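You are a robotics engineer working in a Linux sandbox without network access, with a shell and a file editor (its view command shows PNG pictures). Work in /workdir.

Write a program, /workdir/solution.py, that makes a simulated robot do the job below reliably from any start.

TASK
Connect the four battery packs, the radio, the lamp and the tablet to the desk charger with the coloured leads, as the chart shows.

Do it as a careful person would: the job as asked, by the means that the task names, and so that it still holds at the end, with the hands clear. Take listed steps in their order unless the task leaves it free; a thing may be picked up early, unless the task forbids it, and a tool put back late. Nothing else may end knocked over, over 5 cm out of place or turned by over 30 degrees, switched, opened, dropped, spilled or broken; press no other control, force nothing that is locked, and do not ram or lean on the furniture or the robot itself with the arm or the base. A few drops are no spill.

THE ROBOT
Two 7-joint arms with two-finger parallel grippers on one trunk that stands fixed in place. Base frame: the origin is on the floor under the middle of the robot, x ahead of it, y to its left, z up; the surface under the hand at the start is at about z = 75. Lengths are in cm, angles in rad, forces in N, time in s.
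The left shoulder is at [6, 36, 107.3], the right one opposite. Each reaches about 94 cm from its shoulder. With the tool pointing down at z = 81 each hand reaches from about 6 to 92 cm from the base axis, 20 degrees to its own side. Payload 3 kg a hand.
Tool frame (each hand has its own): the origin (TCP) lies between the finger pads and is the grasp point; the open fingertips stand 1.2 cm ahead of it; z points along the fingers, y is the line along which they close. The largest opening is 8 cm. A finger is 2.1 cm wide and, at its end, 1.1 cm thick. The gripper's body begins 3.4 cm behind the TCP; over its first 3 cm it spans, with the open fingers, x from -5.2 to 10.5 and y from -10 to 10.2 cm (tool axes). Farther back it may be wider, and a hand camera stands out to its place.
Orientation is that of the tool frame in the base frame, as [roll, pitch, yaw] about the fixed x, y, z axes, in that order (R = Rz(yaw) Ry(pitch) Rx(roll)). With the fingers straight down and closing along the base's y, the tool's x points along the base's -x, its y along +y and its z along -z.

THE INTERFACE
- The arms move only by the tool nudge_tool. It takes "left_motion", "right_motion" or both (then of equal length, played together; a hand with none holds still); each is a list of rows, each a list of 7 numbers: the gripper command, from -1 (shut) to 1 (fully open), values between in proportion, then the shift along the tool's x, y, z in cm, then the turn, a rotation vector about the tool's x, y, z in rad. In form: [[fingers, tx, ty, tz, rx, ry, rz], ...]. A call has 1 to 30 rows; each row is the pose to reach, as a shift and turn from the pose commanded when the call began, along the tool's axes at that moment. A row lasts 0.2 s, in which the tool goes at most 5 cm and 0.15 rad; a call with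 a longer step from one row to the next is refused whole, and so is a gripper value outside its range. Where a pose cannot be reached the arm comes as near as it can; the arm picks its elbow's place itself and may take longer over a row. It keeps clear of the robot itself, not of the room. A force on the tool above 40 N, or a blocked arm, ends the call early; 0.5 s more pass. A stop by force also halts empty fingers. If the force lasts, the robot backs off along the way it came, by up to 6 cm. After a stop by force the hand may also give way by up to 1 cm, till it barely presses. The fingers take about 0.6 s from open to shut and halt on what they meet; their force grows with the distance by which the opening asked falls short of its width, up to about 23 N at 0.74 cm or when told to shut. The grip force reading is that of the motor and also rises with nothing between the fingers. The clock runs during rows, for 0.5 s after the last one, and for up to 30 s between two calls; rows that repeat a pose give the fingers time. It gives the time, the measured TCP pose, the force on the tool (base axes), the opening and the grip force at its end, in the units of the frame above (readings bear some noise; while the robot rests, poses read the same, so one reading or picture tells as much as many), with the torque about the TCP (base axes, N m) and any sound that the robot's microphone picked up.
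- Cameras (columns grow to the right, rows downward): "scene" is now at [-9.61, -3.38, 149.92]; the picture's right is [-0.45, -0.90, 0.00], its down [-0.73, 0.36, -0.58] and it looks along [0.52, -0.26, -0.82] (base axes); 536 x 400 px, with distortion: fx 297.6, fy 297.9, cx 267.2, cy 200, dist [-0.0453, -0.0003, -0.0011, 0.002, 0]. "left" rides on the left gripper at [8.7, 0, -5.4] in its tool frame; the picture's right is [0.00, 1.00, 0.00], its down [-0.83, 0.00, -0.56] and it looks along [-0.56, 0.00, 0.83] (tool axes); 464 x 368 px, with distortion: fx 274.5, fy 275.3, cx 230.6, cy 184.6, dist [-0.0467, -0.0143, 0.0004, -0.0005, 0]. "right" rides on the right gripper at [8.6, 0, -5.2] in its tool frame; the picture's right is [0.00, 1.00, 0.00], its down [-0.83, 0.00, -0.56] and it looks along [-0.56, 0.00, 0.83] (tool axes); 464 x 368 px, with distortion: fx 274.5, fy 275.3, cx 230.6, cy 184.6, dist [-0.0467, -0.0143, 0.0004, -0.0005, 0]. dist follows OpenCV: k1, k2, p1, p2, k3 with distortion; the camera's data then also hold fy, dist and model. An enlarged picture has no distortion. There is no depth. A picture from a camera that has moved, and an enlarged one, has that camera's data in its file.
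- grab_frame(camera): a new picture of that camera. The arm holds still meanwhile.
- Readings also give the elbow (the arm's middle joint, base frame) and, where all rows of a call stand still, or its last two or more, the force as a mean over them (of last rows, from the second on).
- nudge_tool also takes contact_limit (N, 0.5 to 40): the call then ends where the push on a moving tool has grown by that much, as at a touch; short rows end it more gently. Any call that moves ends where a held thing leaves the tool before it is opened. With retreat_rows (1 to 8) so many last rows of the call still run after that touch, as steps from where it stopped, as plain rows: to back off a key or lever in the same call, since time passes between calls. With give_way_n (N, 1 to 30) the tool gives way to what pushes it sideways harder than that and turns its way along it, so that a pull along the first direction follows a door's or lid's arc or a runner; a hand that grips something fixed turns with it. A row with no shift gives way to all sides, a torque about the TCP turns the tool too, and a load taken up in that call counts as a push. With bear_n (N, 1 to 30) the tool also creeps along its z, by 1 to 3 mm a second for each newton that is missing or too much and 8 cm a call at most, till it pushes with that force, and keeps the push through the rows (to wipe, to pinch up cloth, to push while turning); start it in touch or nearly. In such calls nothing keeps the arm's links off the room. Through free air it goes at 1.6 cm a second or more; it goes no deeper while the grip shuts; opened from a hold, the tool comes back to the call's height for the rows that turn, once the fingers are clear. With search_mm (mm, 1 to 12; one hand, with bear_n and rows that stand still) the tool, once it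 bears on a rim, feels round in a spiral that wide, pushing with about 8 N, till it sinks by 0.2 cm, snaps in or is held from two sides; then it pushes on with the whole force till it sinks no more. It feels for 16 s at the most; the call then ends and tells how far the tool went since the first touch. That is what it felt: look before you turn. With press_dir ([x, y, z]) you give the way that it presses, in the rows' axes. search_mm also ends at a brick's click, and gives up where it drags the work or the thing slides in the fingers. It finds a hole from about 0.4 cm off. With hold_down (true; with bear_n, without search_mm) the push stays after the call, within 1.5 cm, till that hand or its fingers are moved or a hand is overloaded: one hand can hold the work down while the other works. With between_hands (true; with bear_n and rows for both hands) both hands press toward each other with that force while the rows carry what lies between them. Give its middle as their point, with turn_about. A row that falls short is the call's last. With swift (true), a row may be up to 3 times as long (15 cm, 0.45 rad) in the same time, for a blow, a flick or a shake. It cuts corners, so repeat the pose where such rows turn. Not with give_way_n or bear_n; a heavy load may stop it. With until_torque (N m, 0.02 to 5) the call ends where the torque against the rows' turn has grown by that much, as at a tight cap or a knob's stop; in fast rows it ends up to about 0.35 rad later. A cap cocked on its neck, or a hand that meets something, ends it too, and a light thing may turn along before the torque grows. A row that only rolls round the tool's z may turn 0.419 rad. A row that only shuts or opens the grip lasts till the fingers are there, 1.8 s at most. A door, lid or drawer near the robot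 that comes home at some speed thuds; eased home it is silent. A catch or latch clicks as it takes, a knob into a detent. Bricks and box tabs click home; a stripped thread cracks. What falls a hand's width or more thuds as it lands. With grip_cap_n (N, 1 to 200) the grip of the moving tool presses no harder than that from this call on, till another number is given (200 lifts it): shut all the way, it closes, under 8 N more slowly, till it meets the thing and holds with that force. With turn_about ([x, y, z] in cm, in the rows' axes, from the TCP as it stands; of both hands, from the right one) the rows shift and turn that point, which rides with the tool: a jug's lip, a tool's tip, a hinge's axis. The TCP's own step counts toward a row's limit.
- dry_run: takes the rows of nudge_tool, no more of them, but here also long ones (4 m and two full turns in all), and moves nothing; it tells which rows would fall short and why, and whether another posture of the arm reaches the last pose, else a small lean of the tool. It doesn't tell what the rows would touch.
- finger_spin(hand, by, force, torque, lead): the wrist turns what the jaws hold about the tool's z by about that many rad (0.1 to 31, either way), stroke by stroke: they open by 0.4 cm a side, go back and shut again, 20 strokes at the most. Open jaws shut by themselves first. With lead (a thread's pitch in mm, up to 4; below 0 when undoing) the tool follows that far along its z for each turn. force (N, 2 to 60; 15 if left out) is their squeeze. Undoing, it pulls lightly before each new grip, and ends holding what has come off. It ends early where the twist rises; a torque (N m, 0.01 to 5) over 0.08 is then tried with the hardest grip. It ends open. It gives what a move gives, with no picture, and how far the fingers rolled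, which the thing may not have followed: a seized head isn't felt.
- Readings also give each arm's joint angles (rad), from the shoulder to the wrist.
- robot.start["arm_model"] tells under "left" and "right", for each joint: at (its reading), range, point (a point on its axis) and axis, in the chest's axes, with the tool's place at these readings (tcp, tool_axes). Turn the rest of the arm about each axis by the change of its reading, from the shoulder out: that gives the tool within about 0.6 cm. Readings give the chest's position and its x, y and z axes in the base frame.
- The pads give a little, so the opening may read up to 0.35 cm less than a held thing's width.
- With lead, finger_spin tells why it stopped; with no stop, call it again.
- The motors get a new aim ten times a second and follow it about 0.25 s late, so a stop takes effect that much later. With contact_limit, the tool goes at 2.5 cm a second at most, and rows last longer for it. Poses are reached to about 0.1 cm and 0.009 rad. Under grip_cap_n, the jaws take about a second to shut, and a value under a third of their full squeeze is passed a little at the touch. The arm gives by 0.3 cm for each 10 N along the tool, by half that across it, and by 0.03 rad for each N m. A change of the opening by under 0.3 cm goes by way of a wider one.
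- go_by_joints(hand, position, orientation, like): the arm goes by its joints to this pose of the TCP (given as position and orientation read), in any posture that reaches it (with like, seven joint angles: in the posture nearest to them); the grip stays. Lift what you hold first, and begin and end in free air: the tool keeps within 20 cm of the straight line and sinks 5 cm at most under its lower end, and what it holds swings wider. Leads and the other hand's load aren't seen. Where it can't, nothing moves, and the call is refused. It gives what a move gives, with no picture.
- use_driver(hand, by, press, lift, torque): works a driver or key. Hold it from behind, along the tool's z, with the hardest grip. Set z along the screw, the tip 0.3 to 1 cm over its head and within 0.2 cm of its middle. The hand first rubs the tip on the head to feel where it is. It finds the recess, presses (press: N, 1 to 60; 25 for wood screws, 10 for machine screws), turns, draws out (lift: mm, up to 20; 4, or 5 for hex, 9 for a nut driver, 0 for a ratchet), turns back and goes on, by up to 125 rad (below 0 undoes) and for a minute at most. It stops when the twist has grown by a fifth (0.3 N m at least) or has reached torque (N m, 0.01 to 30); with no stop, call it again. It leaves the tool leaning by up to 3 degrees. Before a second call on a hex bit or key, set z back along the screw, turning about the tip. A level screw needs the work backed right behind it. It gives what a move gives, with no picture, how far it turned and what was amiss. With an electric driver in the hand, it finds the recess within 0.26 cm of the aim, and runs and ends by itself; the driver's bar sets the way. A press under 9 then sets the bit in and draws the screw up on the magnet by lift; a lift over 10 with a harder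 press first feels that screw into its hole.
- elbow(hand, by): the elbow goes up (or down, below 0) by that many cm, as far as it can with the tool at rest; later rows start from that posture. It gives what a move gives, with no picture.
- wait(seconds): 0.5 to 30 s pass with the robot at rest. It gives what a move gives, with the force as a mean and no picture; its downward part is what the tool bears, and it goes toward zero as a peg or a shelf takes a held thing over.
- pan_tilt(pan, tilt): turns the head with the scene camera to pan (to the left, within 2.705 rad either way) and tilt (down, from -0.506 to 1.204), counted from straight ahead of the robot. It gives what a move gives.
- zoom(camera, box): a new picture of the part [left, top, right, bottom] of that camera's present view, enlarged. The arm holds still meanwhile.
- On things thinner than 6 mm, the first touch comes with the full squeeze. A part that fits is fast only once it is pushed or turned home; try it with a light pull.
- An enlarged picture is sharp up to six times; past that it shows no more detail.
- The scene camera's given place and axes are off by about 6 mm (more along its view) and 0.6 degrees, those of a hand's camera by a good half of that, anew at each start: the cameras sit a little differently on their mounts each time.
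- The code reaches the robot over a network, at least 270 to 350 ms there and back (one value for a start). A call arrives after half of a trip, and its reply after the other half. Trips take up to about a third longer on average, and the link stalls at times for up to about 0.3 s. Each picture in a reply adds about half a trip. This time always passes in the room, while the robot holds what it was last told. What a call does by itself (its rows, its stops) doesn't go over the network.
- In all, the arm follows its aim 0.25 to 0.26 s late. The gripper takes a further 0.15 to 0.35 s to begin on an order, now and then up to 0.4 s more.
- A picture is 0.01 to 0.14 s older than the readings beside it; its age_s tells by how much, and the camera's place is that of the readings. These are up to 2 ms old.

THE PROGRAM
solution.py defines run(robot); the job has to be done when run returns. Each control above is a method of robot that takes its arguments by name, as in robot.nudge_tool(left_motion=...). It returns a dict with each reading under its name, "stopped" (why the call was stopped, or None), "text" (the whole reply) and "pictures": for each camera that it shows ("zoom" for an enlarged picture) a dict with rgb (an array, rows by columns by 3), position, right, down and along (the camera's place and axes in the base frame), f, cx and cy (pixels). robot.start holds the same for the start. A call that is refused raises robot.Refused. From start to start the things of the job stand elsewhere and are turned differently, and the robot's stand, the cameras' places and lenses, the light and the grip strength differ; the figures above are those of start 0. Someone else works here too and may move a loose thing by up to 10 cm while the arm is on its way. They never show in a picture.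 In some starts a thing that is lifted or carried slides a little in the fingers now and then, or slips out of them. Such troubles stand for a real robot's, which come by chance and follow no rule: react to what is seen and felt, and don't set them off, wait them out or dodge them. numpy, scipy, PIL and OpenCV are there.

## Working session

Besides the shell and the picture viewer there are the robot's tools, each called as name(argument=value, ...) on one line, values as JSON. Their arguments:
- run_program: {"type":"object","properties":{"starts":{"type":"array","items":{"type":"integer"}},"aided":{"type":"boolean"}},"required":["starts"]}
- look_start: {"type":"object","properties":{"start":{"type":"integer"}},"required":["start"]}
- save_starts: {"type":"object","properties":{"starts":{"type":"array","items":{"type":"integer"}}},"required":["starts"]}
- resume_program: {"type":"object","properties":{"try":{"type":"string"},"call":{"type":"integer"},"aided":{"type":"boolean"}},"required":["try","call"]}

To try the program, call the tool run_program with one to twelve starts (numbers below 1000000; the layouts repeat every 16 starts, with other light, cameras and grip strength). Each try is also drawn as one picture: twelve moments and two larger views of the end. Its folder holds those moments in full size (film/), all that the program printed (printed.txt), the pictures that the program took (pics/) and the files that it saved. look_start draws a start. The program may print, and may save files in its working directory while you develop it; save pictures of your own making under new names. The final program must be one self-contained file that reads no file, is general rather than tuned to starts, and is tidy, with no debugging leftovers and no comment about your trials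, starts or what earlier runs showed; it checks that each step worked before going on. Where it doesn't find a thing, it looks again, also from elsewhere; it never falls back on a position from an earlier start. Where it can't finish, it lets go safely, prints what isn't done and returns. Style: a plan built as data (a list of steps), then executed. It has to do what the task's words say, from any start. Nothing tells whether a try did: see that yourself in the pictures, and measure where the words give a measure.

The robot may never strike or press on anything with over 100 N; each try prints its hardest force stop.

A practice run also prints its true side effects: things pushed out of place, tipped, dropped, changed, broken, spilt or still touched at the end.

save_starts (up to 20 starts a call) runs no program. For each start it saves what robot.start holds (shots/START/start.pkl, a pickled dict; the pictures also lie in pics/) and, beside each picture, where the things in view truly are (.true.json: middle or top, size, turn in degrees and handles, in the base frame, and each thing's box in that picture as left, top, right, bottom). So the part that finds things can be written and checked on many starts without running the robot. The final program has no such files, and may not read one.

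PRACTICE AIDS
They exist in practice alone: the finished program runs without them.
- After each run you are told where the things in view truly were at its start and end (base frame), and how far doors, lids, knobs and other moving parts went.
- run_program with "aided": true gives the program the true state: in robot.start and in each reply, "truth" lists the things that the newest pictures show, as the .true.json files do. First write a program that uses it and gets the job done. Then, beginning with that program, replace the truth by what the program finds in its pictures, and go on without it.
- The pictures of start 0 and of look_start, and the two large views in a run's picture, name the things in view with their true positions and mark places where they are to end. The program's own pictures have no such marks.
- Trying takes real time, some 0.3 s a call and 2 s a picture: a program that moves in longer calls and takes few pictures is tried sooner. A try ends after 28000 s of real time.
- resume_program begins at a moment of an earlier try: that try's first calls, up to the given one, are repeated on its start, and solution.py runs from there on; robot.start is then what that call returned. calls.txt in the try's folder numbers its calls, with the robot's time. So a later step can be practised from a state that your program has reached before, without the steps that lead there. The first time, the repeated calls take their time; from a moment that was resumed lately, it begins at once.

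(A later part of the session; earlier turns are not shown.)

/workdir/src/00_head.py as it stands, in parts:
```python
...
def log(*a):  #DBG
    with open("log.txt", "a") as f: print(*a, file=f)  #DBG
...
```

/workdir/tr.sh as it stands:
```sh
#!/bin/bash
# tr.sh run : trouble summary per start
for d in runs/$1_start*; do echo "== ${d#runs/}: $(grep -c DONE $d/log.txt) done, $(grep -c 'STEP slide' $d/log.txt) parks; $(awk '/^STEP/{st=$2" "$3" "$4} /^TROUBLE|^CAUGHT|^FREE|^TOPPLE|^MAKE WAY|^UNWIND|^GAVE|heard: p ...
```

run_program(starts=[134,135,140,141,144,145,152,155,156,158,160,161])

```text
start 134: the program ran to its end; ended at 1187 s after 468 calls; force stops 0; side effects: none; picture: runs/027_start134/film.png
truly, at the start (base frame, cm): yellow charging lead middle [36.6, 10.0, 75.2]; yellow barrel plug middle [48.9, 8.7, 75.5], turned -108.0 degrees; black charging lead middle [46.7, -5.4, 75.2]; black barrel plug middle [58.8, -2.9, 75.5], turned -90.0 degrees; black barrel plug middle [58.9, -7.7, 75.5], turned -90.0 degrees; red charging lead middle [42.4, -13.7, 75.2]; red barrel plug middle [54.6, -13.0, 75.5], turned -98.0 degrees; red barrel plug middle [54.0, -17.7, 75.5], turned -98.0 degrees; blue charging lead middle [44.2, -31.3, 75.3]; blue barrel plug middle [55.6, -27.1, 75.5], turned -81.0 degrees; blue barrel plug middle [56.4, -31.9, 75.5], turned -81.0 degrees; green charging lead middle [35.3, -27.2, 75.2]; green flat plug middle [47.3, -24.3, 75.4], turned -87.0 degrees; green small plug middle [47.4, -29.1, 75.4], turned -87.0 degrees; orange charging lead middle [43.8, -42.3, 75.2]; orange flat plug middle [56.0, -40.6, 75.4], turned -93.0 degrees
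truly, at the end (base frame, cm): yellow charging lead middle [49.9, -8.2, 76.9]; yellow barrel plug middle [60.3, -15.3, 78.6], turned -90.0 degrees; yellow barrel plug middle [60.3, -1.5, 78.6], turned -90.0 degrees; black charging lead middle [48.9, -2.3, 76.4]; black barrel plug middle [60.3, 5.3, 78.5], turned -90.0 degrees; black barrel plug middle [60.3, -9.5, 78.6], turned -90.0 degrees; red charging lead middle [49.5, -8.5, 76.5]; red barrel plug middle [60.3, 1.9, 78.5], turned -90.0 degrees; red barrel plug middle [60.3, -18.2, 78.6], turned -90.0 degrees; blue charging lead middle [50.6, -2.2, 78.3]; blue barrel plug middle [60.3, -12.4, 78.6], turned -90.0 degrees; blue barrel plug middle [60.3, 8.7, 78.6], turned -90.0 degrees; green charging lead middle [50.9, -42.0, 76.6]; green flat plug middle [60.3, -27.9, 78.5], turned -90.0 degrees; green small plug middle [60.1, -55.5, 78.6], turned -96.0 degrees; orange charging lead middle [50.1, -34.4, 76.7]
All leads are connected.

start 135: the program ran to its end; ended at 1216 s after 492 calls; force stops 0; side effects: none; picture: runs/027_start135/film.png
truly, at the start (base frame, cm): yellow charging lead middle [46.7, 17.1, 75.4]; yellow barrel plug middle [57.7, 23.2, 75.5], turned -69.0 degrees; yellow barrel plug middle [58.5, 18.6, 75.5], turned -75.0 degrees; black charging lead middle [45.7, 8.6, 75.4]; black barrel plug middle [57.7, 7.3, 75.5], turned -104.0 degrees; black barrel plug middle [56.7, 2.7, 75.5], turned -106.0 degrees; red charging lead middle [40.8, -5.7, 75.2]; red barrel plug middle [52.3, -2.4, 75.5], turned -84.0 degrees; red barrel plug middle [53.1, -4.8, 75.5], turned -80.0 degrees; blue charging lead middle [40.7, -11.1, 75.4]; blue barrel plug middle [53.1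, -10.5, 75.5], turned -97.0 degrees; blue barrel plug middle [52.2, -15.2, 75.5], turned -101.0 degrees; green charging lead middle [41.9, -18.4, 75.2]; green flat plug middle [54.1, -20.4, 75.4], turned -110.0 degrees; green small plug middle [52.3, -24.8, 75.4], turned -110.0 degrees; orange charging lead middle [46.5, -28.3, 75.2]
truly, at the end (base frame, cm): yellow charging lead middle [50.0, 1.7, 76.7]; yellow barrel plug middle [60.3, -5.3, 78.6], turned -136.0 degrees; yellow barrel plug middle [60.3, 8.5, 78.6], turned -90.0 degrees; black charging lead middle [49.0, 8.2, 76.4]; black barrel plug middle [60.3, 15.3, 78.6], turned -90.0 degrees; black barrel plug middle [60.3, 0.5, 78.6], turned -90.0 degrees; red charging lead middle [49.4, 1.5, 76.7]; red barrel plug middle [60.3, 11.9, 78.5], turned -90.0 degrees; red barrel plug middle [60.3, -8.2, 78.6], turned -90.0 degrees; blue charging lead middle [51.4, 8.0, 77.1]; blue barrel plug middle [60.3, -2.4, 78.6], turned -90.0 degrees; blue barrel plug middle [60.3, 18.7, 78.6], turned -90.0 degrees; green charging lead middle [50.9, -31.3, 76.6]; green flat plug middle [60.3, -17.9, 78.6], turned -89.0 degrees; green small plug middle [60.1, -45.5, 78.6], turned -96.0 degrees; orange charging lead middle [50.5, -24.7, 76.3]
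All leads are connected.

start 140: the program ran to its end; ended at 1285 s after 546 calls; force stops 0; side effects: none; picture: runs/027_start140/film.png
truly, at the start (base frame, cm): yellow charging lead middle [40.7, 6.9, 75.2]; yellow barrel plug middle [52.6, 10.1, 75.5], turned -86.0 degrees; yellow barrel plug middle [52.9, 5.3, 75.5], turned -86.0 degrees; black charging lead middle [35.2, -8.7, 75.2]; black barrel plug middle [47.5, -8.1, 75.5], turned -99.0 degrees; black barrel plug middle [46.8, -12.9, 75.5], turned -99.0 degrees; red charging lead middle [35.8, -20.4, 75.2]; red barrel plug middle [47.6, -16.9, 75.5], turned -85.0 degrees; red barrel plug middle [48.1, -21.7, 75.5], turned -85.0 degrees; blue charging lead middle [42.7, -33.6, 75.2]; blue barrel plug middle [54.3, -32.6, 75.5], turned -84.0 degrees; blue barrel plug middle [54.8, -37.3, 75.5], turned -83.0 degrees; green charging lead middle [35.9, -38.3, 75.2]; green flat plug middle [48.2, -37.7, 75.4], turned -99.0 degrees; green small plug middle [47.4, -42.4, 75.4], turned -99.0 degrees; orange charging lead middle [32.8, -47.7, 75.2]
truly, at the end (base frame, cm): yellow charging lead middle [45.0, -13.2, 76.8]; yellow barrel plug middle [55.3, -20.3, 78.6], turned -90.0 degrees; yellow barrel plug middle [55.3, -6.5, 78.6], turned -90.0 degrees; black charging lead middle [43.9, -6.8, 76.4]; black barrel plug middle [55.3, 0.3, 78.6], turned -90.0 degrees; black barrel plug middle [55.3, -14.5, 78.6], turned -90.0 degrees; red charging lead middle [44.5, -13.5, 76.5]; red barrel plug middle [55.3, -3.1, 78.6], turned -90.0 degrees; red barrel plug middle [55.3, -23.2, 78.5], turned -90.0 degrees; blue charging lead middle [46.1, -6.8, 77.4]; blue barrel plug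 middle [55.3, -17.4, 78.6], turned -90.0 degrees; blue barrel plug middle [55.3, 3.7, 78.6], turned -90.0 degrees; green charging lead middle [45.8, -46.2, 76.7]; green flat plug middle [55.3, -32.9, 78.6], turned -90.0 degrees; green small plug middle [55.1, -60.5, 78.6], turned -97.0 degrees; orange charging lead middle [45.1, -39.5, 76.4]
All leads are connected.

start 141: the program ran to its end; ended at 1586 s after 680 calls; force stops 0; side effects: none; picture: runs/027_start141/film.png
truly, at the start (base frame, cm): yellow charging lead middle [54.9, 9.8, 75.2]; yellow barrel plug middle [67.1, 12.1, 75.5], turned -91.0 degrees; yellow barrel plug middle [67.0, 7.3, 75.5], turned -91.0 degrees; black charging lead middle [54.1, 3.4, 75.2]; black barrel plug middle [66.4, 3.8, 75.5], turned -99.0 degrees; black barrel plug middle [65.6, -0.9, 75.5], turned -99.0 degrees; red charging lead middle [55.4, -4.7, 76.5]; red barrel plug middle [67.4, -2.7, 75.5], turned -103.0 degrees; red barrel plug middle [67.1, -7.5, 75.5], turned -46.0 degrees; blue charging lead middle [54.4, -9.7, 75.3]; blue barrel plug middle [65.9, -14.3, 75.5], turned -125.0 degrees; blue barrel plug middle [63.1, -18.2, 75.5], turned -123.0 degrees; green charging lead middle [56.8, -29.5, 75.2]; green flat plug middle [69.0, -28.0, 75.4], turned -94.0 degrees; green small plug middle [68.6, -32.8, 75.4], turned -94.0 degrees; orange charging lead middle [52.5, -44.0, 75.2]
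truly, at the end (base frame, cm): yellow charging lead middle [64.9, -3.3, 77.1]; yellow barrel plug middle [75.3, -10.3, 78.6], turned -90.0 degrees; yellow barrel plug middle [75.3, 3.5, 78.6], turned -90.0 degrees; black charging lead middle [64.0, 3.1, 76.4]; black barrel plug middle [75.3, 10.4, 78.6], turned -91.0 degrees; black barrel plug middle [75.3, -4.4, 78.6], turned -92.0 degrees; red charging lead middle [64.6, -3.6, 76.5]; red barrel plug middle [75.3, 6.9, 78.6], turned -90.0 degrees; red barrel plug middle [75.3, -13.2, 78.6], turned -90.0 degrees; blue charging lead middle [66.8, 3.3, 76.8]; blue barrel plug middle [75.3, -7.3, 78.6], turned -92.0 degrees; blue barrel plug middle [75.3, 13.7, 78.6], turned -87.0 degrees; green charging lead middle [65.8, -36.3, 76.6]; green flat plug middle [75.2, -22.9, 78.5], turned -88.0 degrees; green small plug middle [75.1, -50.5, 78.6], turned -96.0 degrees; orange charging lead middle [65.1, -29.4, 76.6]
All leads are connected.

start 144: the program ran to its end; ended at 1263 s after 545 calls; force stops 0; side effects: none; picture: runs/027_start144/film.png
truly, at the start (base frame, cm): yellow charging lead middle [34.5, 1.0, 75.2]; yellow barrel plug middle [46.7, 2.2, 75.5], turned -95.0 degrees; yellow barrel plug middle [46.3, -2.6, 75.5], turned -95.0 degrees; black charging lead middle [41.4, -8.7, 75.2]; black barrel plug middle [52.7, -3.7, 75.5], turned -77.0 degrees; black barrel plug middle [53.8, -8.4, 75.5], turned -77.0 degrees; red charging lead middle [37.9, -17.7, 75.2]; red barrel plug middle [49.4, -13.0, 75.5], turned -79.0 degrees; red barrel plug middle [50.1, -17.8, 75.5], turned -80.0 degrees; blue charging lead middle [32.5, -24.7, 75.3]; blue barrel plug middle [44.0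, -26.0, 75.5], turned -111.0 degrees; blue barrel plug middle [44.0, -30.7, 75.5], turned -111.0 degrees; green charging lead middle [41.9, -33.6, 75.2]; green flat plug middle [54.1, -35.8, 75.4], turned -111.0 degrees; green small plug middle [52.2, -40.2, 75.4], turned -112.0 degrees; orange charging lead middle [33.3, -44.0, 75.2]
truly, at the end (base frame, cm): yellow charging lead middle [44.9, -13.3, 76.9]; yellow barrel plug middle [55.3, -20.3, 78.5], turned -90.0 degrees; yellow barrel plug middle [55.3, -6.5, 78.6], turned -90.0 degrees; black charging lead middle [44.0, -6.3, 76.4]; black barrel plug middle [55.3, 0.3, 78.6], turned -90.0 degrees; black barrel plug middle [55.3, -14.4, 78.6], turned -92.0 degrees; red charging lead middle [44.5, -13.6, 76.5]; red barrel plug middle [55.3, -3.1, 78.5], turned -90.0 degrees; red barrel plug middle [55.3, -23.2, 78.6], turned -90.0 degrees; blue charging lead middle [45.3, -7.4, 77.6]; blue barrel plug middle [55.3, -17.3, 78.6], turned -92.0 degrees; blue barrel plug middle [55.3, 3.7, 78.6], turned -90.0 degrees; green charging lead middle [45.8, -46.6, 76.4]; green flat plug middle [55.3, -33.0, 78.6], turned -86.0 degrees; green small plug middle [55.1, -60.5, 78.6], turned -96.0 degrees; orange charging lead middle [45.6, -39.6, 76.4]
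All leads are connected.

start 145: the program ran to its end; ended at 1406 s after 577 calls; force stops 0; side effects: none; picture: runs/027_start145/film.png
truly, at the start (base frame, cm): yellow charging lead middle [43.0, 9.7, 75.2]; yellow barrel plug middle [55.3, 9.3, 75.5], turned -103.0 degrees; yellow barrel plug middle [54.2, 4.6, 75.5], turned -103.0 degrees; black charging lead middle [44.7, -13.6, 75.3]; black barrel plug middle [54.5, -6.2, 75.5], turned -63.0 degrees; black barrel plug middle [56.7, -10.5, 75.5], turned -63.0 degrees; red charging lead middle [33.1, -19.1, 75.3]; red barrel plug middle [45.1, -14.5, 75.5], turned -75.0 degrees; red barrel plug middle [44.5, -19.1, 75.6], turned -69.0 degrees; blue charging lead middle [41.2, -23.9, 75.3]; blue barrel plug middle [52.0, -20.5, 75.5], turned -86.0 degrees; blue barrel plug middle [54.2, -24.5, 75.5], turned -83.0 degrees; green charging lead middle [40.3, -37.5, 75.2]; green flat plug middle [52.5, -35.7, 75.4], turned -93.0 degrees; green small plug middle [52.1, -40.5, 75.4], turned -93.0 degrees; orange charging lead middle [35.2, -54.0, 75.2]
truly, at the end (base frame, cm): yellow charging lead middle [45.0, -12.9, 76.9]; yellow barrel plug middle [55.3, -20.3, 78.6], turned -90.0 degrees; yellow barrel plug middle [55.3, -6.5, 78.6], turned -90.0 degrees; black charging lead middle [47.0, -3.7, 77.0]; black barrel plug middle [55.3, 0.3, 78.6], turned -90.0 degrees; black barrel plug middle [55.3, -14.4, 78.6], turned -92.0 degrees; red charging lead middle [44.4, -13.4, 76.6]; red barrel plug middle [55.3, -3.1, 78.6], turned -89.0 degrees; red barrel plug middle [55.3, -23.2, 78.6], turned -90.0 degrees; blue charging lead middle [49.1, -6.8, 78.3]; blue barrel plug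 middle [55.3, -17.4, 78.6], turned -90.0 degrees; blue barrel plug middle [55.3, 3.7, 78.6], turned -89.0 degrees; green charging lead middle [47.2, -48.4, 77.4]; green flat plug middle [55.3, -32.9, 78.6], turned 90.0 degrees; green small plug middle [55.1, -60.5, 78.6], turned 84.0 degrees; orange charging lead middle [45.1, -39.3, 76.6]
All leads are connected.

start 152: the program ran to its end; ended at 1293 s after 537 calls; force stops 0; side effects: none; picture: runs/027_start152/film.png
truly, at the start (base frame, cm): yellow charging lead middle [45.0, 11.6, 75.3]; yellow barrel plug middle [56.6, 15.7, 75.5], turned -82.0 degrees; yellow barrel plug middle [57.3, 11.0, 75.6], turned -82.0 degrees; black charging lead middle [40.8, -6.2, 74.9]; black barrel plug middle [53.5, -3.3, 75.5], turned -87.0 degrees; black barrel plug middle [52.1, -9.6, 75.6], turned -89.0 degrees; red charging lead middle [54.6, 7.0, 75.2]; red barrel plug middle [66.4, 3.5, 75.5], turned -118.0 degrees; red barrel plug middle [64.1, -0.8, 75.5], turned -118.0 degrees; blue charging lead middle [51.9, -9.0, 75.2]; blue barrel plug middle [64.0, -8.4, 75.5], turned -101.0 degrees; blue barrel plug middle [63.7, -13.4, 75.5], turned -96.0 degrees; green charging lead middle [51.9, -22.8, 75.3]; green flat plug middle [62.9, -19.6, 75.4], turned -97.0 degrees; green small plug middle [64.8, -24.5, 75.4], turned -87.0 degrees; orange charging lead middle [44.6, -24.9, 75.2]
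truly, at the end (base frame, cm): yellow charging lead middle [58.9, 2.3, 76.4]; yellow barrel plug middle [70.3, 8.5, 78.6], turned -90.0 degrees; yellow barrel plug middle [70.3, -5.3, 78.5], turned -90.0 degrees; black charging lead middle [59.1, 8.7, 76.5]; black barrel plug middle [70.3, 15.3, 78.6], turned -90.0 degrees; black barrel plug middle [70.3, 0.5, 78.6], turned -90.0 degrees; red charging lead middle [59.5, 1.5, 76.4]; red barrel plug middle [70.3, 11.9, 78.5], turned -90.0 degrees; red barrel plug middle [70.3, -8.2, 78.6], turned -90.0 degrees; blue charging lead middle [61.9, 8.1, 77.3]; blue barrel plug middle [70.3, -2.4, 78.6], turned -90.0 degrees; blue barrel plug middle [70.3, 18.7, 78.5], turned -90.0 degrees; green charging lead middle [60.8, -31.6, 76.5]; green flat plug middle [70.2, -18.0, 78.6], turned -84.0 degrees; green small plug middle [70.1, -45.5, 78.6], turned -95.0 degrees; orange charging lead middle [60.2, -24.2, 76.6]
All leads are connected.

start 155: the program ran to its end; ended at 1486 s after 588 calls; force stops 0; side effects: none; picture: runs/027_start155/film.png
truly, at the start (base frame, cm): yellow charging lead middle [43.7, -6.4, 75.2]; yellow barrel plug middle [54.4, -0.4, 75.5], turned -72.0 degrees; yellow barrel plug middle [55.9, -4.9, 75.5], turned -72.0 degrees; black charging lead middle [45.5, -18.4, 75.2]; black barrel plug middle [56.3, -12.4, 75.5], turned -72.0 degrees; black barrel plug middle [57.8, -16.9, 75.5], turned -72.0 degrees; red charging lead middle [43.3, -30.5, 75.2]; red barrel plug middle [52.5, -22.2, 75.5], turned -59.0 degrees; red barrel plug middle [54.6, -26.4, 75.5], turned -66.0 degrees; blue charging lead middle [45.6, -37.3, 75.2]; blue barrel plug middle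 [56.6, -31.8, 75.5], turned -73.0 degrees; blue barrel plug middle [57.9, -36.5, 75.5], turned -80.0 degrees; green charging lead middle [44.9, -44.1, 75.2]; green flat plug middle [56.6, -40.2, 75.4], turned -83.0 degrees; green small plug middle [57.1, -45.0, 75.4], turned -83.0 degrees; orange charging lead middle [46.6, -57.3, 75.2]
truly, at the end (base frame, cm): yellow charging lead middle [49.9, -18.3, 76.8]; yellow barrel plug middle [60.3, -25.3, 78.6], turned -90.0 degrees; yellow barrel plug middle [60.3, -11.5, 78.5], turned -90.0 degrees; black charging lead middle [48.9, -12.3, 76.3]; black barrel plug middle [60.3, -4.7, 78.6], turned -89.0 degrees; black barrel plug middle [60.3, -19.5, 78.6], turned -90.0 degrees; red charging lead middle [49.5, -18.6, 76.5]; red barrel plug middle [60.3, -8.1, 78.5], turned -90.0 degrees; red barrel plug middle [60.3, -28.2, 78.5], turned -90.0 degrees; blue charging lead middle [51.2, -12.1, 77.1]; blue barrel plug middle [60.3, -22.4, 78.6], turned -90.0 degrees; blue barrel plug middle [60.2, -1.3, 78.5], turned -88.0 degrees; green charging lead middle [50.8, -51.2, 76.6]; green flat plug middle [60.3, -37.9, 78.5], turned -89.0 degrees; green small plug middle [60.1, -65.5, 78.6], turned -97.0 degrees; orange charging lead middle [50.2, -44.4, 76.4]
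All leads are connected.

start 156: the program ran to its end; ended at 1223 s after 502 calls; force stops 0; side effects: none; picture: runs/027_start156/film.png
truly, at the start (base frame, cm): yellow charging lead middle [40.7, 6.9, 75.2]; yellow barrel plug middle [52.6, 10.1, 75.5], turned -86.0 degrees; yellow barrel plug middle [52.9, 5.4, 75.5], turned -86.0 degrees; black charging lead middle [35.2, -8.7, 75.2]; black barrel plug middle [47.5, -8.1, 75.5], turned -99.0 degrees; black barrel plug middle [46.8, -12.9, 75.5], turned -99.0 degrees; red charging lead middle [35.9, -20.4, 75.2]; red barrel plug middle [47.6, -16.9, 75.5], turned -85.0 degrees; red barrel plug middle [48.1, -21.6, 75.5], turned -85.0 degrees; blue charging lead middle [42.7, -33.6, 75.2]; blue barrel plug middle [54.3, -32.6, 75.5], turned -84.0 degrees; blue barrel plug middle [54.8, -37.3, 75.5], turned -83.0 degrees; green charging lead middle [35.9, -38.2, 75.2]; green flat plug middle [48.2, -37.7, 75.4], turned -99.0 degrees; green small plug middle [47.4, -42.4, 75.4], turned -99.0 degrees; orange charging lead middle [32.9, -47.7, 75.2]
truly, at the end (base frame, cm): yellow charging lead middle [44.9, -13.2, 76.8]; yellow barrel plug middle [55.3, -20.3, 78.6], turned -90.0 degrees; yellow barrel plug middle [55.3, -6.5, 78.6], turned -90.0 degrees; black charging lead middle [43.9, -6.8, 76.4]; black barrel plug middle [55.3, 0.3, 78.5], turned -90.0 degrees; black barrel plug middle [55.3, -14.5, 78.6], turned -90.0 degrees; red charging lead middle [44.5, -13.7, 76.4]; red barrel plug middle [55.3, -3.1, 78.5], turned -90.0 degrees; red barrel plug middle [55.3, -23.2, 78.5], turned -89.0 degrees; blue charging lead middle [46.0, -6.7, 77.4]; blue barrel plug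 middle [55.3, -17.4, 78.6], turned -90.0 degrees; blue barrel plug middle [55.3, 3.7, 78.6], turned -90.0 degrees; green charging lead middle [45.8, -46.2, 76.7]; green flat plug middle [55.3, -32.9, 78.6], turned -90.0 degrees; green small plug middle [55.1, -60.5, 78.6], turned -97.0 degrees; orange charging lead middle [45.1, -39.6, 76.5]
All leads are connected.

start 158: the program ran to its end; ended at 1607 s after 657 calls; force stops 0; side effects: none; picture: runs/027_start158/film.png
truly, at the start (base frame, cm): yellow charging lead middle [29.6, 4.8, 75.2]; yellow barrel plug middle [39.1, 11.1, 75.5], turned -69.0 degrees; yellow barrel plug middle [42.1, 8.2, 75.5], turned -73.0 degrees; black charging lead middle [31.9, -0.7, 76.4]; black barrel plug middle [43.7, 2.8, 75.7], turned -73.0 degrees; black barrel plug middle [43.9, -2.0, 75.5], turned -100.0 degrees; red charging lead middle [41.8, -0.8, 75.2]; red barrel plug middle [53.2, 3.5, 75.5], turned -80.0 degrees; red barrel plug middle [54.1, -1.2, 75.5], turned -80.0 degrees; blue charging lead middle [38.6, -17.9, 75.2]; blue barrel plug middle [50.6, -15.0, 75.5], turned -87.0 degrees; blue barrel plug middle [50.8, -19.7, 75.5], turned -87.0 degrees; green charging lead middle [39.1, -27.9, 75.2]; green flat plug middle [50.9, -24.6, 75.4], turned -86.0 degrees; green small plug middle [51.1, -29.4, 75.4], turned -86.0 degrees; orange charging lead middle [31.2, -36.0, 75.2]
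truly, at the end (base frame, cm): yellow charging lead middle [44.8, -3.4, 77.0]; yellow barrel plug middle [55.3, -10.3, 78.6], turned -88.0 degrees; yellow barrel plug middle [55.3, 3.5, 78.6], turned -90.0 degrees; black charging lead middle [44.0, 1.9, 76.6]; black barrel plug middle [55.3, 10.3, 78.6], turned -90.0 degrees; black barrel plug middle [55.3, -4.4, 78.6], turned -93.0 degrees; red charging lead middle [45.1, -0.5, 76.6]; red barrel plug middle [55.2, 7.0, 78.6], turned -92.0 degrees; red barrel plug middle [55.2, -13.2, 78.6], turned -91.0 degrees; blue charging lead middle [46.6, 2.6, 78.0]; blue barrel plug middle [55.2, -7.4, 78.7], turned 91.0 degrees; blue barrel plug middle [55.3, 13.7, 78.6], turned -11.0 degrees; green charging lead middle [45.8, -36.3, 76.5]; green flat plug middle [55.3, -22.9, 78.5], turned -90.0 degrees; green small plug middle [55.1, -50.5, 78.6], turned -97.0 degrees; orange charging lead middle [45.1, -29.4, 76.6]
All leads are connected.

start 160: the program ran to its end; ended at 1313 s after 554 calls; force stops 1, the hardest at 40 N; side effects: none; picture: runs/027_start160/film.png
truly, at the start (base frame, cm): yellow charging lead middle [34.5, 1.0, 75.2]; yellow barrel plug middle [46.7, 2.2, 75.5], turned -95.0 degrees; yellow barrel plug middle [46.3, -2.6, 75.5], turned -95.0 degrees; black charging lead middle [41.4, -8.7, 75.2]; black barrel plug middle [52.7, -3.7, 75.5], turned -77.0 degrees; black barrel plug middle [53.8, -8.4, 75.5], turned -77.0 degrees; red charging lead middle [37.9, -17.7, 75.2]; red barrel plug middle [49.4, -13.0, 75.5], turned -79.0 degrees; red barrel plug middle [50.1, -17.8, 75.5], turned -80.0 degrees; blue charging lead middle [32.5, -24.7, 75.3]; blue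 barrel plug middle [44.0, -26.0, 75.5], turned -111.0 degrees; blue barrel plug middle [44.0, -30.7, 75.5], turned -111.0 degrees; green charging lead middle [41.9, -33.6, 75.2]; green flat plug middle [54.1, -35.8, 75.4], turned -111.0 degrees; green small plug middle [52.2, -40.2, 75.4], turned -112.0 degrees; orange charging lead middle [33.3, -44.0, 75.2]
truly, at the end (base frame, cm): yellow charging lead middle [44.9, -13.3, 76.9]; yellow barrel plug middle [55.3, -20.3, 78.5], turned -90.0 degrees; yellow barrel plug middle [55.3, -6.5, 78.6], turned -90.0 degrees; black charging lead middle [44.0, -6.3, 76.5]; black barrel plug middle [55.3, 0.3, 78.6], turned -90.0 degrees; black barrel plug middle [55.3, -14.5, 78.6], turned -90.0 degrees; red charging lead middle [44.5, -13.6, 76.6]; red barrel plug middle [55.3, -3.1, 78.5], turned -90.0 degrees; red barrel plug middle [55.3, -23.2, 78.6], turned -90.0 degrees; blue charging lead middle [45.3, -7.5, 77.5]; blue barrel plug middle [55.3, -17.4, 78.6], turned -90.0 degrees; blue barrel plug middle [55.3, 3.7, 78.6], turned -90.0 degrees; green charging lead middle [45.9, -46.3, 76.5]; green flat plug middle [55.3, -32.9, 78.6], turned -89.0 degrees; green small plug middle [55.1, -60.5, 78.6], turned -97.0 degrees; orange charging lead middle [45.5, -39.7, 76.4]
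All leads are connected.

start 161: the program ran to its end; ended at 1778 s after 740 calls; force stops 0; side effects: none; picture: runs/027_start161/film.png
truly, at the start (base frame, cm): yellow charging lead middle [43.0, 9.7, 75.2]; yellow barrel plug middle [55.3, 9.3, 75.5], turned -103.0 degrees; yellow barrel plug middle [54.2, 4.6, 75.5], turned -103.0 degrees; black charging lead middle [44.7, -13.6, 75.3]; black barrel plug middle [54.5, -6.2, 75.5], turned -63.0 degrees; black barrel plug middle [56.7, -10.5, 75.5], turned -63.0 degrees; red charging lead middle [33.1, -19.1, 75.3]; red barrel plug middle [45.1, -14.5, 75.5], turned -75.0 degrees; red barrel plug middle [44.5, -19.1, 75.6], turned -69.0 degrees; blue charging lead middle [41.2, -23.9, 75.3]; blue barrel plug middle [52.0, -20.5, 75.5], turned -86.0 degrees; blue barrel plug middle [54.2, -24.5, 75.5], turned -83.0 degrees; green charging lead middle [40.3, -37.5, 75.2]; green flat plug middle [52.5, -35.7, 75.4], turned -93.0 degrees; green small plug middle [52.1, -40.5, 75.4], turned -93.0 degrees; orange charging lead middle [35.2, -54.0, 75.2]
truly, at the end (base frame, cm): yellow charging lead middle [44.9, -13.0, 76.9]; yellow barrel plug middle [55.3, -20.3, 78.6], turned -90.0 degrees; yellow barrel plug middle [55.3, -6.5, 78.6], turned -90.0 degrees; black charging lead middle [44.0, -6.0, 76.5]; black barrel plug middle [55.3, 0.3, 78.6], turned -90.0 degrees; black barrel plug middle [55.3, -14.5, 78.6], turned -90.0 degrees; red charging lead middle [44.6, -13.7, 76.8]; red barrel plug middle [55.3, -3.1, 78.6], turned -90.0 degrees; red barrel plug middle [55.3, -23.2, 78.6], turned -90.0 degrees; blue charging lead middle [46.4, -7.2, 76.9]; blue barrel plug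 middle [55.3, -17.4, 78.6], turned -90.0 degrees; blue barrel plug middle [55.3, 3.7, 78.6], turned -90.0 degrees; green charging lead middle [47.0, -47.0, 78.6]; green flat plug middle [55.3, -32.9, 78.6], turned 91.0 degrees; green small plug middle [55.1, -60.5, 78.7], turned -97.0 degrees; orange charging lead middle [45.2, -39.4, 76.5]
All leads are connected.
```

```bash
cd /workdir; ./tr.sh 027 260; for s in 134 145 158 161; do grep CHECK runs/027_start$s/log.txt | tail -4 | sed 's/ \+/ /g'; done; grep -h "CHECK" runs/027_start*/log.txt | wc -l; grep -n "stopped.*40\|40 N" runs/027_start160/log.txt | cut -c1-330
cat > endv.py <<'E'
import sys,glob,cv2,numpy as np
ims=[]
for d in sorted(glob.glob(f'runs/{sys.argv[1]}_start*')):
    im=cv2.imread(d+'/film.png')[600:,690:1230].copy(); cv2.putText(im,d[-3:],(20,25),0,0.8,(0,255,255),2); ims.append(im[:330])
while len(ims)%3: ims.append(ims[0]*0)
cv2.imwrite('m.png',np.vstack([np.hstack(ims[i:i+3]) for i in range(0,len(ims),3)]))
E
python endv.py 027; ls runs/027_start160/film | head -20
```

```text
== 027_start134: 14 done, 4 parks; 
   930 deliver tablet green: fingers don't hold it alon; plug needs a better grip; 
== 027_start135: 14 done, 5 parks; 
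   515 deliver pack 4: FREE; 
== 027_start140: 14 done, 6 parks; 
   150 slide_back port 4: UNWIND; 
   345 slide_back port C: MAKE WAY pack 3 2.4; 
   373 slide_back pack 3: arm can't get there clear ; arm can't get there clear ; 
== 027_start141: 14 done, 9 parks; 
   453 slide_back port C: MAKE WAY pack 1 1.6; 
   566 deliver radio purple: plug needs a better grip; 
   735 deliver pack 2: MAKE WAY pack 4 5.5; 
   754 slide_back pack 4: FREE; 
   933 deliver pack 3: something is under fingers; CAUGHT; plug needs a better grip; plug needs a better grip; 
   1135 deliver lamp orange: plug lies out of hand's re; 
   1315 deliver tablet green: plug needs a better grip; 
== 027_start144: 14 done, 8 parks; 
   416 slide_back port 4: MAKE WAY pack 4 2.1; 
   688 deliver tablet green: MAKE WAY port 3 1.8; 
== 027_start145: 14 done, 8 parks; 
   413 slide_back port 3: MAKE WAY pack 4 8.2; 
   825 deliver pack 3: fingers don't hold it alon; CAUGHT; 
   977 deliver port 3: MAKE WAY tablet 1.6; 
   998 slide_back tablet green: fingers don't hold it alon; FREE; 
   1168 deliver tablet green: plug stands on its side; 
== 027_start152: 14 done, 7 parks; 
   630 deliver port 3: arm can't get there clear ; 
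== 027_start155: 14 done, 7 parks; 
   507 deliver pack 2: MAKE WAY port 2 4.8; 
   591 deliver port 4: MAKE WAY port 2 4.8; 
   670 deliver pack 3: plug didn't snap in; 
   837 deliver port 2: FREE; 
   889 deliver pack 1: plug needs a better grip; 
== 027_start156: 14 done, 6 parks; 
   333 slide_back port C: MAKE WAY pack 3 2.0; 
   361 slide_back pack 3: arm can't get there clear ; arm can't get there clear ; 
== 027_start158: 14 done, 10 parks; 
   453 slide_back pack 1: MAKE WAY port 2 3.9; 
   545 deliver pack 3: MAKE WAY port 2 4.3; 
   707 deliver pack 2: CAUGHT; CAUGHT; lead or hand caught on som; MAKE WAY port 2 4.8; 
   784 slide_back port 2: FREE; 
   963 deliver port 2: plug didn't snap in; FREE; 
== 027_start160: 14 done, 8 parks; 
   419 slide_back port 4: MAKE WAY pack 4 2.0; 
   598 deliver port C: plug needs a better grip; 
   709 deliver tablet green: MAKE WAY port 3 1.8; 
== 027_start161: 14 done, 10 parks; 
   417 slide_back port 3: MAKE WAY pack 4 8.5; 
   509 deliver port 1: MAKE WAY pack 4 4.6; 
   863 deliver pack 3: fingers don't hold it alon; something is under fingers; 
   1084 deliver port 3: MAKE WAY tablet 2.3; 
   1238 deliver lamp orange: MAKE WAY tablet 2.3; 
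   1258 slide_back tablet green: fingers don't hold it alon; FREE; 
   1394 deliver tablet green: plug stands on its side; fingers don't hold it alon; plug needs a better grip; fingers don't hold it alon; 
CHECK port C green flat [ 61.52 -27.84 78.65] ypr [-0.01 -0. -0. ] m0.82 [-0.01 0.02 -0. ]
CHECK radio purple small [ 61.5 -36.67 78.68] ypr [ 0.01 -0. 0.01] m0.82 [-0.03 -0.01 -0. ]
CHECK lamp orange small [ 61.52 -46.29 78.66] ypr [-0. -0. -0.] m0.85 [-0.04 0. 0. ]
CHECK tablet green small [ 61.52 -55.61 78.66] ypr [-0.08 -0. -0. ] m0.84 [-0.03 0.09 -0. ]
CHECK port C green flat [ 56.4 -32.9 78.58] ypr [ 0. -0. -0.] m0.85 [-0.02 -0. -0. ]
CHECK radio purple small [ 56.47 -41.67 78.57] ypr [ 0.01 -0. 0.01] m0.83 [ 0. 0.02 -0. ]
CHECK lamp orange small [ 56.39 -51.28 78.6 ] ypr [-0.02 -0. -0. ] m0.87 [-0.03 0.01 -0. ]
CHECK tablet green small [ 56.38 -60.59 78.59] ypr [-0.08 -0. -0. ] m0.87 [-0.05 0.09 -0. ]
CHECK port C green flat [ 56.44 -22.83 78.61] ypr [ 0. -0. -0.] m0.80 [-0.04 0.01 -0. ]
CHECK radio purple small [ 56.47 -31.61 78.63] ypr [ 0.01 -0. 0.01] m0.78 [-0.01 0.03 -0. ]
CHECK lamp orange small [ 56.43 -41.24 78.61] ypr [-0.02 -0. -0. ] m0.83 [-0.05 0. -0. ]
CHECK tablet green small [ 56.4 -50.54 78.68] ypr [-0.08 -0. -0. ] m0.82 [-0.01 0.04 -0. ]
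CHECK port C green flat [ 56.41 -32.95 78.61] ypr [ 0.01 -0. -0. ] m0.82 [-0.05 -0.04 -0. ]
CHECK radio purple small [ 56.41 -41.72 78.62] ypr [ 0.02 -0. 0.01] m0.83 [-0.05 -0.02 -0. ]
CHECK lamp orange small [ 56.42 -51.31 78.66] ypr [-0. -0. -0.] m0.82 [ 0. -0.03 -0. ]
CHECK tablet green small [ 56.39 -60.63 78.56] ypr [-0.1 -0. -0. ] m0.83 [-0.11 0.11 -0. ]
172
988:    1026s close_on [ 41.56 -55.36  76.5 ] [-1.3  -0.01  0.35] err [ 0.    0.13 -0.14] F [0.1, 0.7, 0.2] w 2.79 q [1.0, 1.0, -1.0, 2.6, 1.8, 0.4, -0.2] stopped in row 9 (right hand): the force on the tool passed its limit at 40 N (the readings are from after the 
00_0s.png
01_37s.png
02_86s.png
03_156s.png
04_225s.png
05_318s.png
06_448s.png
07_620s.png
08_810s.png
09_1001s.png
10_1170s.png
11_1313s.png
```

View /workdir/m.png

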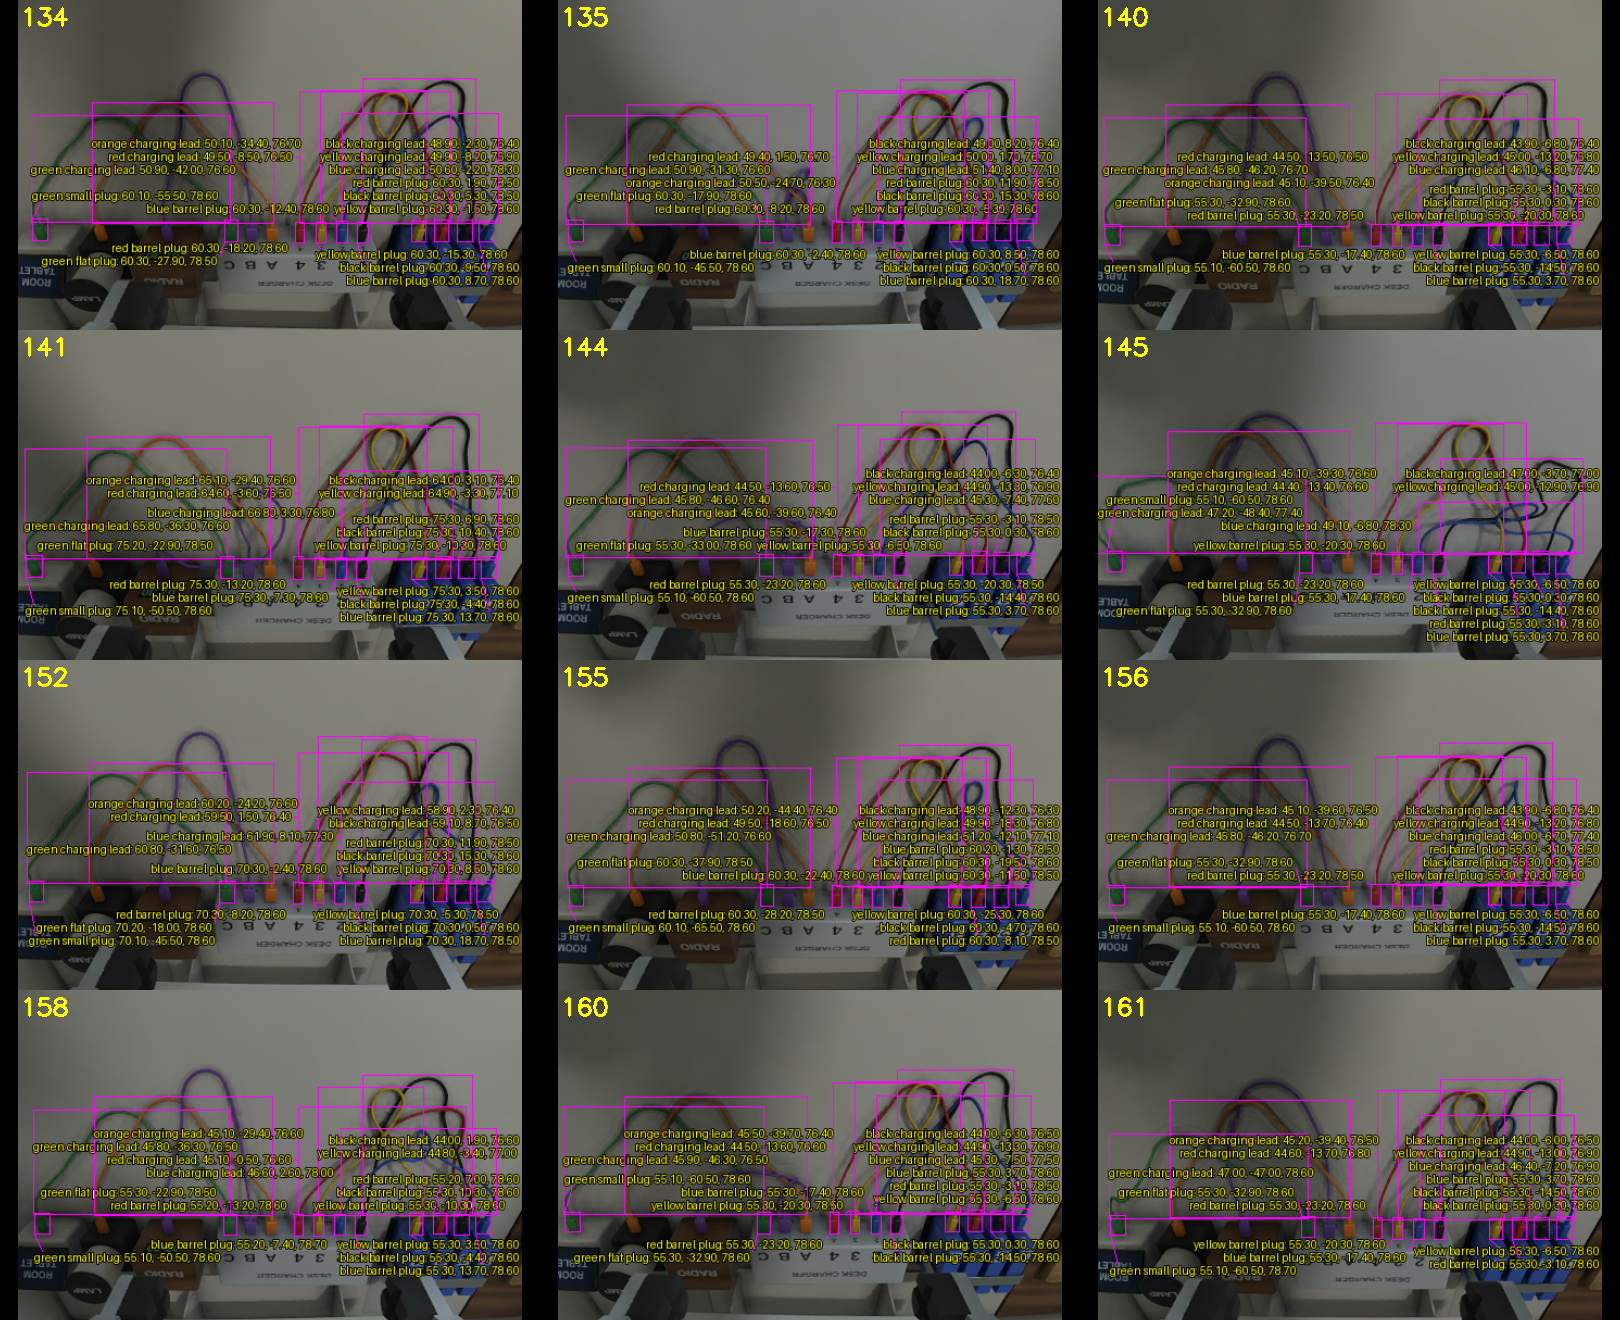

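```bash
cd /workdir && cp -r src src_027; sed -n 980,992p runs/027_start160/log.txt | cut -c1-600
```

```text
      cand 0.86 [purple flat [ 40.88 -54.7   75.5 ] ypr [ 2.16 -0.03 -0.03] m0.71]
  found {'port B': purple flat [ 42.06 -57.28  75.52] ypr [-1.3  -0.    0.02] m0.95}
    grasp purple flat [ 42.06 -57.28  75.52] ypr [-1.3  -0.    0.02] m0.95 ([0.0, 0.35, 0.0, 1.85, 0.0, 1.2, 0.0], 0.08)
    1021s reach [ 41.48 -55.3   80.95] [-1.3  -0.01  0.35] err [-0.08  0.2  -0.19] F [0.1, -0.4, -0.2] w 2.79 q [1.1, 0.9, -1.1, 2.6, 1.6, 0.4, -0.1]  
    PIC 77 look
    second look purple flat [ 42.06 -57.27  75.49] ypr [-1.29  0.01  0.02] m0.94 purple flat [ 42.06 -57.27  75.48] ypr [-1.29  0.03  0.02] m0.94
    grasp purple flat [ 42.06 -57.27  75.49] ypr [-1.29  0.01  0.02] m0.94 ([0.0, 0.35, 0.0, 1.85, 0.0, 1.2, 0.0], 0.08)
    1024s close_on [ 41.56 -55.56  77.98] [-1.3  -0.01  0.35] err [ 0.   -0.07 -0.16] F [0.3, -0.4, -0.1] w 2.79 q [1.0, 0.9, -1.0, 2.6, 1.7, 0.4, -0.2]  
    1026s close_on [ 41.56 -55.36  76.5 ] [-1.3  -0.01  0.35] err [ 0.    0.13 -0.14] F [0.1, 0.7, 0.2] w 2.79 q [1.0, 1.0, -1.0, 2.6, 1.8, 0.4, -0.2] stopped in row 9 (right hand): the force on the tool passed its limit at 40 N (the readings are from after the 
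    touch off [ 0.    0.13 -0.14]
    1029s close_on [ 41.56 -55.36  76.52] [-1.3  -0.01  0.35] err [0.   0.   0.02] F [0.3, 0.6, 1.5] w 1.49 q [1.0, 1.0, -1.0, 2.6, 1.8, 0.4, -0.2]  
    1030s pick [ 41.54 -55.37  78.28] [-1.3  -0.01  0.35] err [-0.02 -0.01 -0.02] F [0.6, 0.1, -0.5] w 1.49 q [1.0, 0.9, -1.0, 2.6, 1.7, 0.4, -0.2]  
    1036s reach [ 41.51 -55.36  83.02] [-0.  -0.  -0.1] err [-0.05  0.   -0.04] F [0.6, -0.8, -0.1] w 1.48 q [1.0, 0.6, -1.3, 2.6, 1.0, 0.7, -1.1]  
```

```bash
cd /workdir && cat > mv.sh <<'E'
#!/bin/bash
# mv.sh run_start from to : events with moves, short
sed -n "$2,$3p" runs/$1/log.txt | grep -vE "cand|touch off" | sed 's/ \+/ /g; s/err \[[^]]*\]//; s/stopped in row.*/STOP/; s/ypr \[ \?\([-0-9.]*\) [^]]*\]/y\1/g' | cut -c1-${4:-170}
E
chmod +x mv.sh; ./mv.sh 027_start140 355 400; echo; ./mv.sh 027_start152 615 640
```

```text
 swing 5 0.61 [ 37.8 -13.77 81.08]
 281s reach [ 41.02 -13.22 91.63] [ 0. -0. -0.25]  F [-0.4, -0.4, 0.5] w 2.3 q [1.2, -0.0, -0.6, 2.5, 0.1, 0.9, 0.4] 
 282s reach [ 41.01 -13.23 91.75] [ 0. -0. -0.25]  F [-0.1, 0.4, -0.2] w 2.3 q [1.2, -0.0, -0.6, 2.5, 0.1, 0.9, 0.4] 
 284s reach [ 41.01 -13.22 91.76] [ 0. -0. -0.25]  F [-0.3, -1.1, 0.1] w 2.3 q [1.7, -0.1, -1.1, 2.5, 0.1, 0.9, 0.5] 
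 285s reach [ 41.02 -13.23 91.75] [ 0. -0. -0.25]  F [0.6, 0.4, 0.3] w 2.3 q [2.0, -0.2, -1.4, 2.5, -0.1, 0.9, 0.6] 
 287s reach [ 41.03 -13.16 91.76] [-0. 0. -0.25]  F [0.7, 0.8, 0.2] w 2.3 q [2.1, -0.5, -1.5, 2.5, -0.4, 1.0, 0.9] 
 288s reach [ 40.99 -13.23 91.73] [ 0. 0. -0.25]  F [0.9, 0.1, -0.2] w 2.3 q [2.1, -0.7, -1.6, 2.5, -0.6, 1.0, 1.0] 
 291s reach [ 37.82 -13.76 81.09] [0.55 0. 0.35]  F [-0.3, -0.5, 0.3] w 2.3 q [2.3, -0.6, -2.0, 2.7, -2.0, 0.4, 1.5] 
 PIC 28 look
 second look red round [ 39.74 -12.55 75.52] y0.55 m0.92 red round [ 39.73 -12.56 75.49] y0.55 m0.93
 grasp red round [ 39.74 -12.55 75.52] y0.55 m0.92 ([0.0, 0.2, 0.0, 1.85, 0.45, 1.2, 0.0], 0.68)
 295s close_on [ 38.27 -13.56 78.48] [ 0.55 -0. 0.2 ]  F [-0.8, 0.0, -0.8] w 2.3 q [2.5, -0.6, -2.2, 2.6, -1.7, 0.4, 1.3] 
 298s close_on [ 38.15 -13.53 76.91] [ 0.55 -0. 0.2 ]  F [-0.2, -0.2, -0.2] w 2.3 q [2.5, -0.7, -2.2, 2.6, -1.8, 0.5, 1.3] 
 300s close_on [ 38.15 -13.54 76.9 ] [ 0.55 -0. 0.2 ]  F [-0.2, -0.3, -0.5] w 0.99 q [2.5, -0.7, -2.2, 2.6, -1.8, 0.5, 1.3] 
 302s pick [ 38.17 -13.53 78.7 ] [ 0.55 -0. 0.2 ]  F [0.7, -0.5, -0.8] w 0.99 q [2.5, -0.6, -2.1, 2.6, -1.7, 0.4, 1.3] 
 spot [ 34.01 -14.13 74.99] from [ 38.74 -13.19 75.52]
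 swing 1 0.19 [ 33.31 -14.13 78.2 ]
TROUBLE the arm can't get there clear of the wall and of itself
 swing 0 0.85 [ 38.16 -13.52 82.99]
 306s reach [ 38.19 -13.45 83.07] [-0. -0. -0.1]  F [0.6, 0.4, 0.4] w 0.99 q [2.3, -0.6, -1.9, 2.6, -0.9, 0.7, 1.2] 
 swing 2 0.13 [ 33.81 -14.13 78.9 ]
 swing 0 0.95 [ 34. -14.13 82.99]
 310s reach [ 34.11 -14.1 82.99] [-0. -0. -0.1]  F [-0.3, -0.5, 0.0] w 0.99 q [2.2, -0.5, -1.8, 2.7, -0.9, 0.6, 1.3] 
 swing 2 0.14 [ 33.81 -14.13 78.9 ]
 315s lower [ 34. -14.07 77.36] [-0. -0. -0.1]  F [0.0, -0.4, 0.8] w 0.99 q [2.5, -0.6, -2.2, 2.7, -1.1, 0.5, 1.4] STOP
 317s let_go [ 34. -14.06 77.36] [-0. -0. -0.1]  F [-0.4, -0.1, 0.2] w 1.88 q [2.5, -0.6, -2.2, 2.7, -1.1, 0.5, 1.4] 
 319s let_go [ 34.04 -14.19 79.56] [-0. -0. -0.1]  F [-0.3, -0.6, 0.3] w 1.88 q [2.4, -0.5, -2.0, 2.7, -1.0, 0.5, 1.3] 
STEP slide_back pack 3 red misses 0
 321s look_down [ 33.96 -14.14 83.02] [-0. -0. -0.1]  F [1.3, -0.5, 0.8] w 1.88 q [2.2, -0.5, -1.8, 2.7, -0.9, 0.6, 1.3] 
 324s reach [ 36.33 -14.07 91.75] [ 0.01 -0. -0.25]  F [0.6, 0.2, 1.2] w 8.02 q [1.9, -0.7, -1.4, 2.6, -0.6, 1.0, 1.1] 
 PIC 29 look
 found {'port 4': red round [ 46.15 -21.5 75.5 ] y0.14 m0.92, 'pack 3': red round [ 35.78 -13.52 75.53] y0.21 m0.96}
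 grasp red round [ 35.78 -13.52 75.53] y0.21 m0.96 ([0.0, 0.2, 0.0, 2.05, 0.0, 1.2, -0.3], 0.21)
 swing 1 0.17 [ 33.84 -14.24 80.97]
 swing 0 0.98 [ 34. -14.24 82.99]
 328s reach [ 33.88 -14.23 83.02] [ 0.01 -0. -0.1 ]  F [0.2, -0.1, 0.7] w 2.27 q [2.2, -0.5, -1.8, 2.8, -0.9, 0.6, 1.2] 
 swing 0 0.06 [ 33.84 -14.24 80.97]
TROUBLE the arm can't get there clear of the wall and of itself
STEP slide_back pack 3 red misses 1
 331s reach [ 36.84 -13.89 91.78] [ 0.01 0. -0.25]  F [0.7, 0.5, 0.0] w 8.01 q [1.9, -0.7, -1.4, 2.6, -0.6, 1.0, 1.0] 
 PIC 30 look

 found {'port C': green flat [ 64.12 -19.75 75.49] y-0.08 m0.93}
 found {'port 2': blue round [50.74 -7.82 75.59] y-0.48 m0.95, 'pack 1': blue round [ 63.04 -12.99 75.58] y-0.3 m0.92}
 found {}
 found {}
STEP deliver port 3 yellow misses 0
 585s reach [47.78 4.37 91.7 ] [-0. -0.01 -0.25]  F [0.2, 0.5, 0.0] w 8.01 q [0.2, 0.5, 0.6, 1.9, -0.1, 1.0, 0.8] 
 PIC 47 look
 found {'port 3': yellow round [46.36 -0.96 75.61] y-1.65 m0.95}
 grasp yellow round [46.36 -0.96 75.61] y-1.65 m0.95 ([-0.3, 0.35, 0.0, 2.3, 0.0, 1.2, 0.0], 1.27)
 swing 8 0.06 [46.8 1.27 81.14]
 590s reach [46.93 1.21 83.04] [-0. -0. -0.1]  F [0.1, -0.6, 0.9] w 2.93 q [0.2, 0.5, 0.5, 2.1, -0.3, 0.6, 0.9] 
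 swing 8 0.03 [46.8 1.27 81.14]
TROUBLE the arm can't get there clear of the wall and of itself
STEP deliver port 3 yellow misses 1
 593s reach [48.74 0.23 91.74] [ 0. -0. -0.25]  F [0.5, -0.3, -1.4] w 7.96 q [0.1, 0.4, 0.6, 2.0, -0.1, 1.0, 0.7] 
 PIC 48 look
 found {'port 3': yellow round [46.35 -0.98 75.62] y-1.65 m0.93}
 grasp yellow round [46.35 -0.98 75.62] y-1.65 m0.93 ([-0.15, 0.0, 0.0, 2.3, 0.45, 1.2, 0.3], 2.92)
 swing 7 0.69 [46.95 1.22 81.31]
 596s reach [48.74 0.23 91.74] [ 0. -0. -0.25]  F [0.5, -0.4, -1.3] w 2.58 q [0.1, 0.4, 0.6, 2.0, -0.1, 1.0, 0.7] 
 598s reach [48.69 0.22 91.83] [ 0. 0. -0.25]  F [0.2, 0.1, 1.0] w 2.58 q [0.3, 0.4, 0.3, 2.0, 0.0, 1.0, 0.6] 
```

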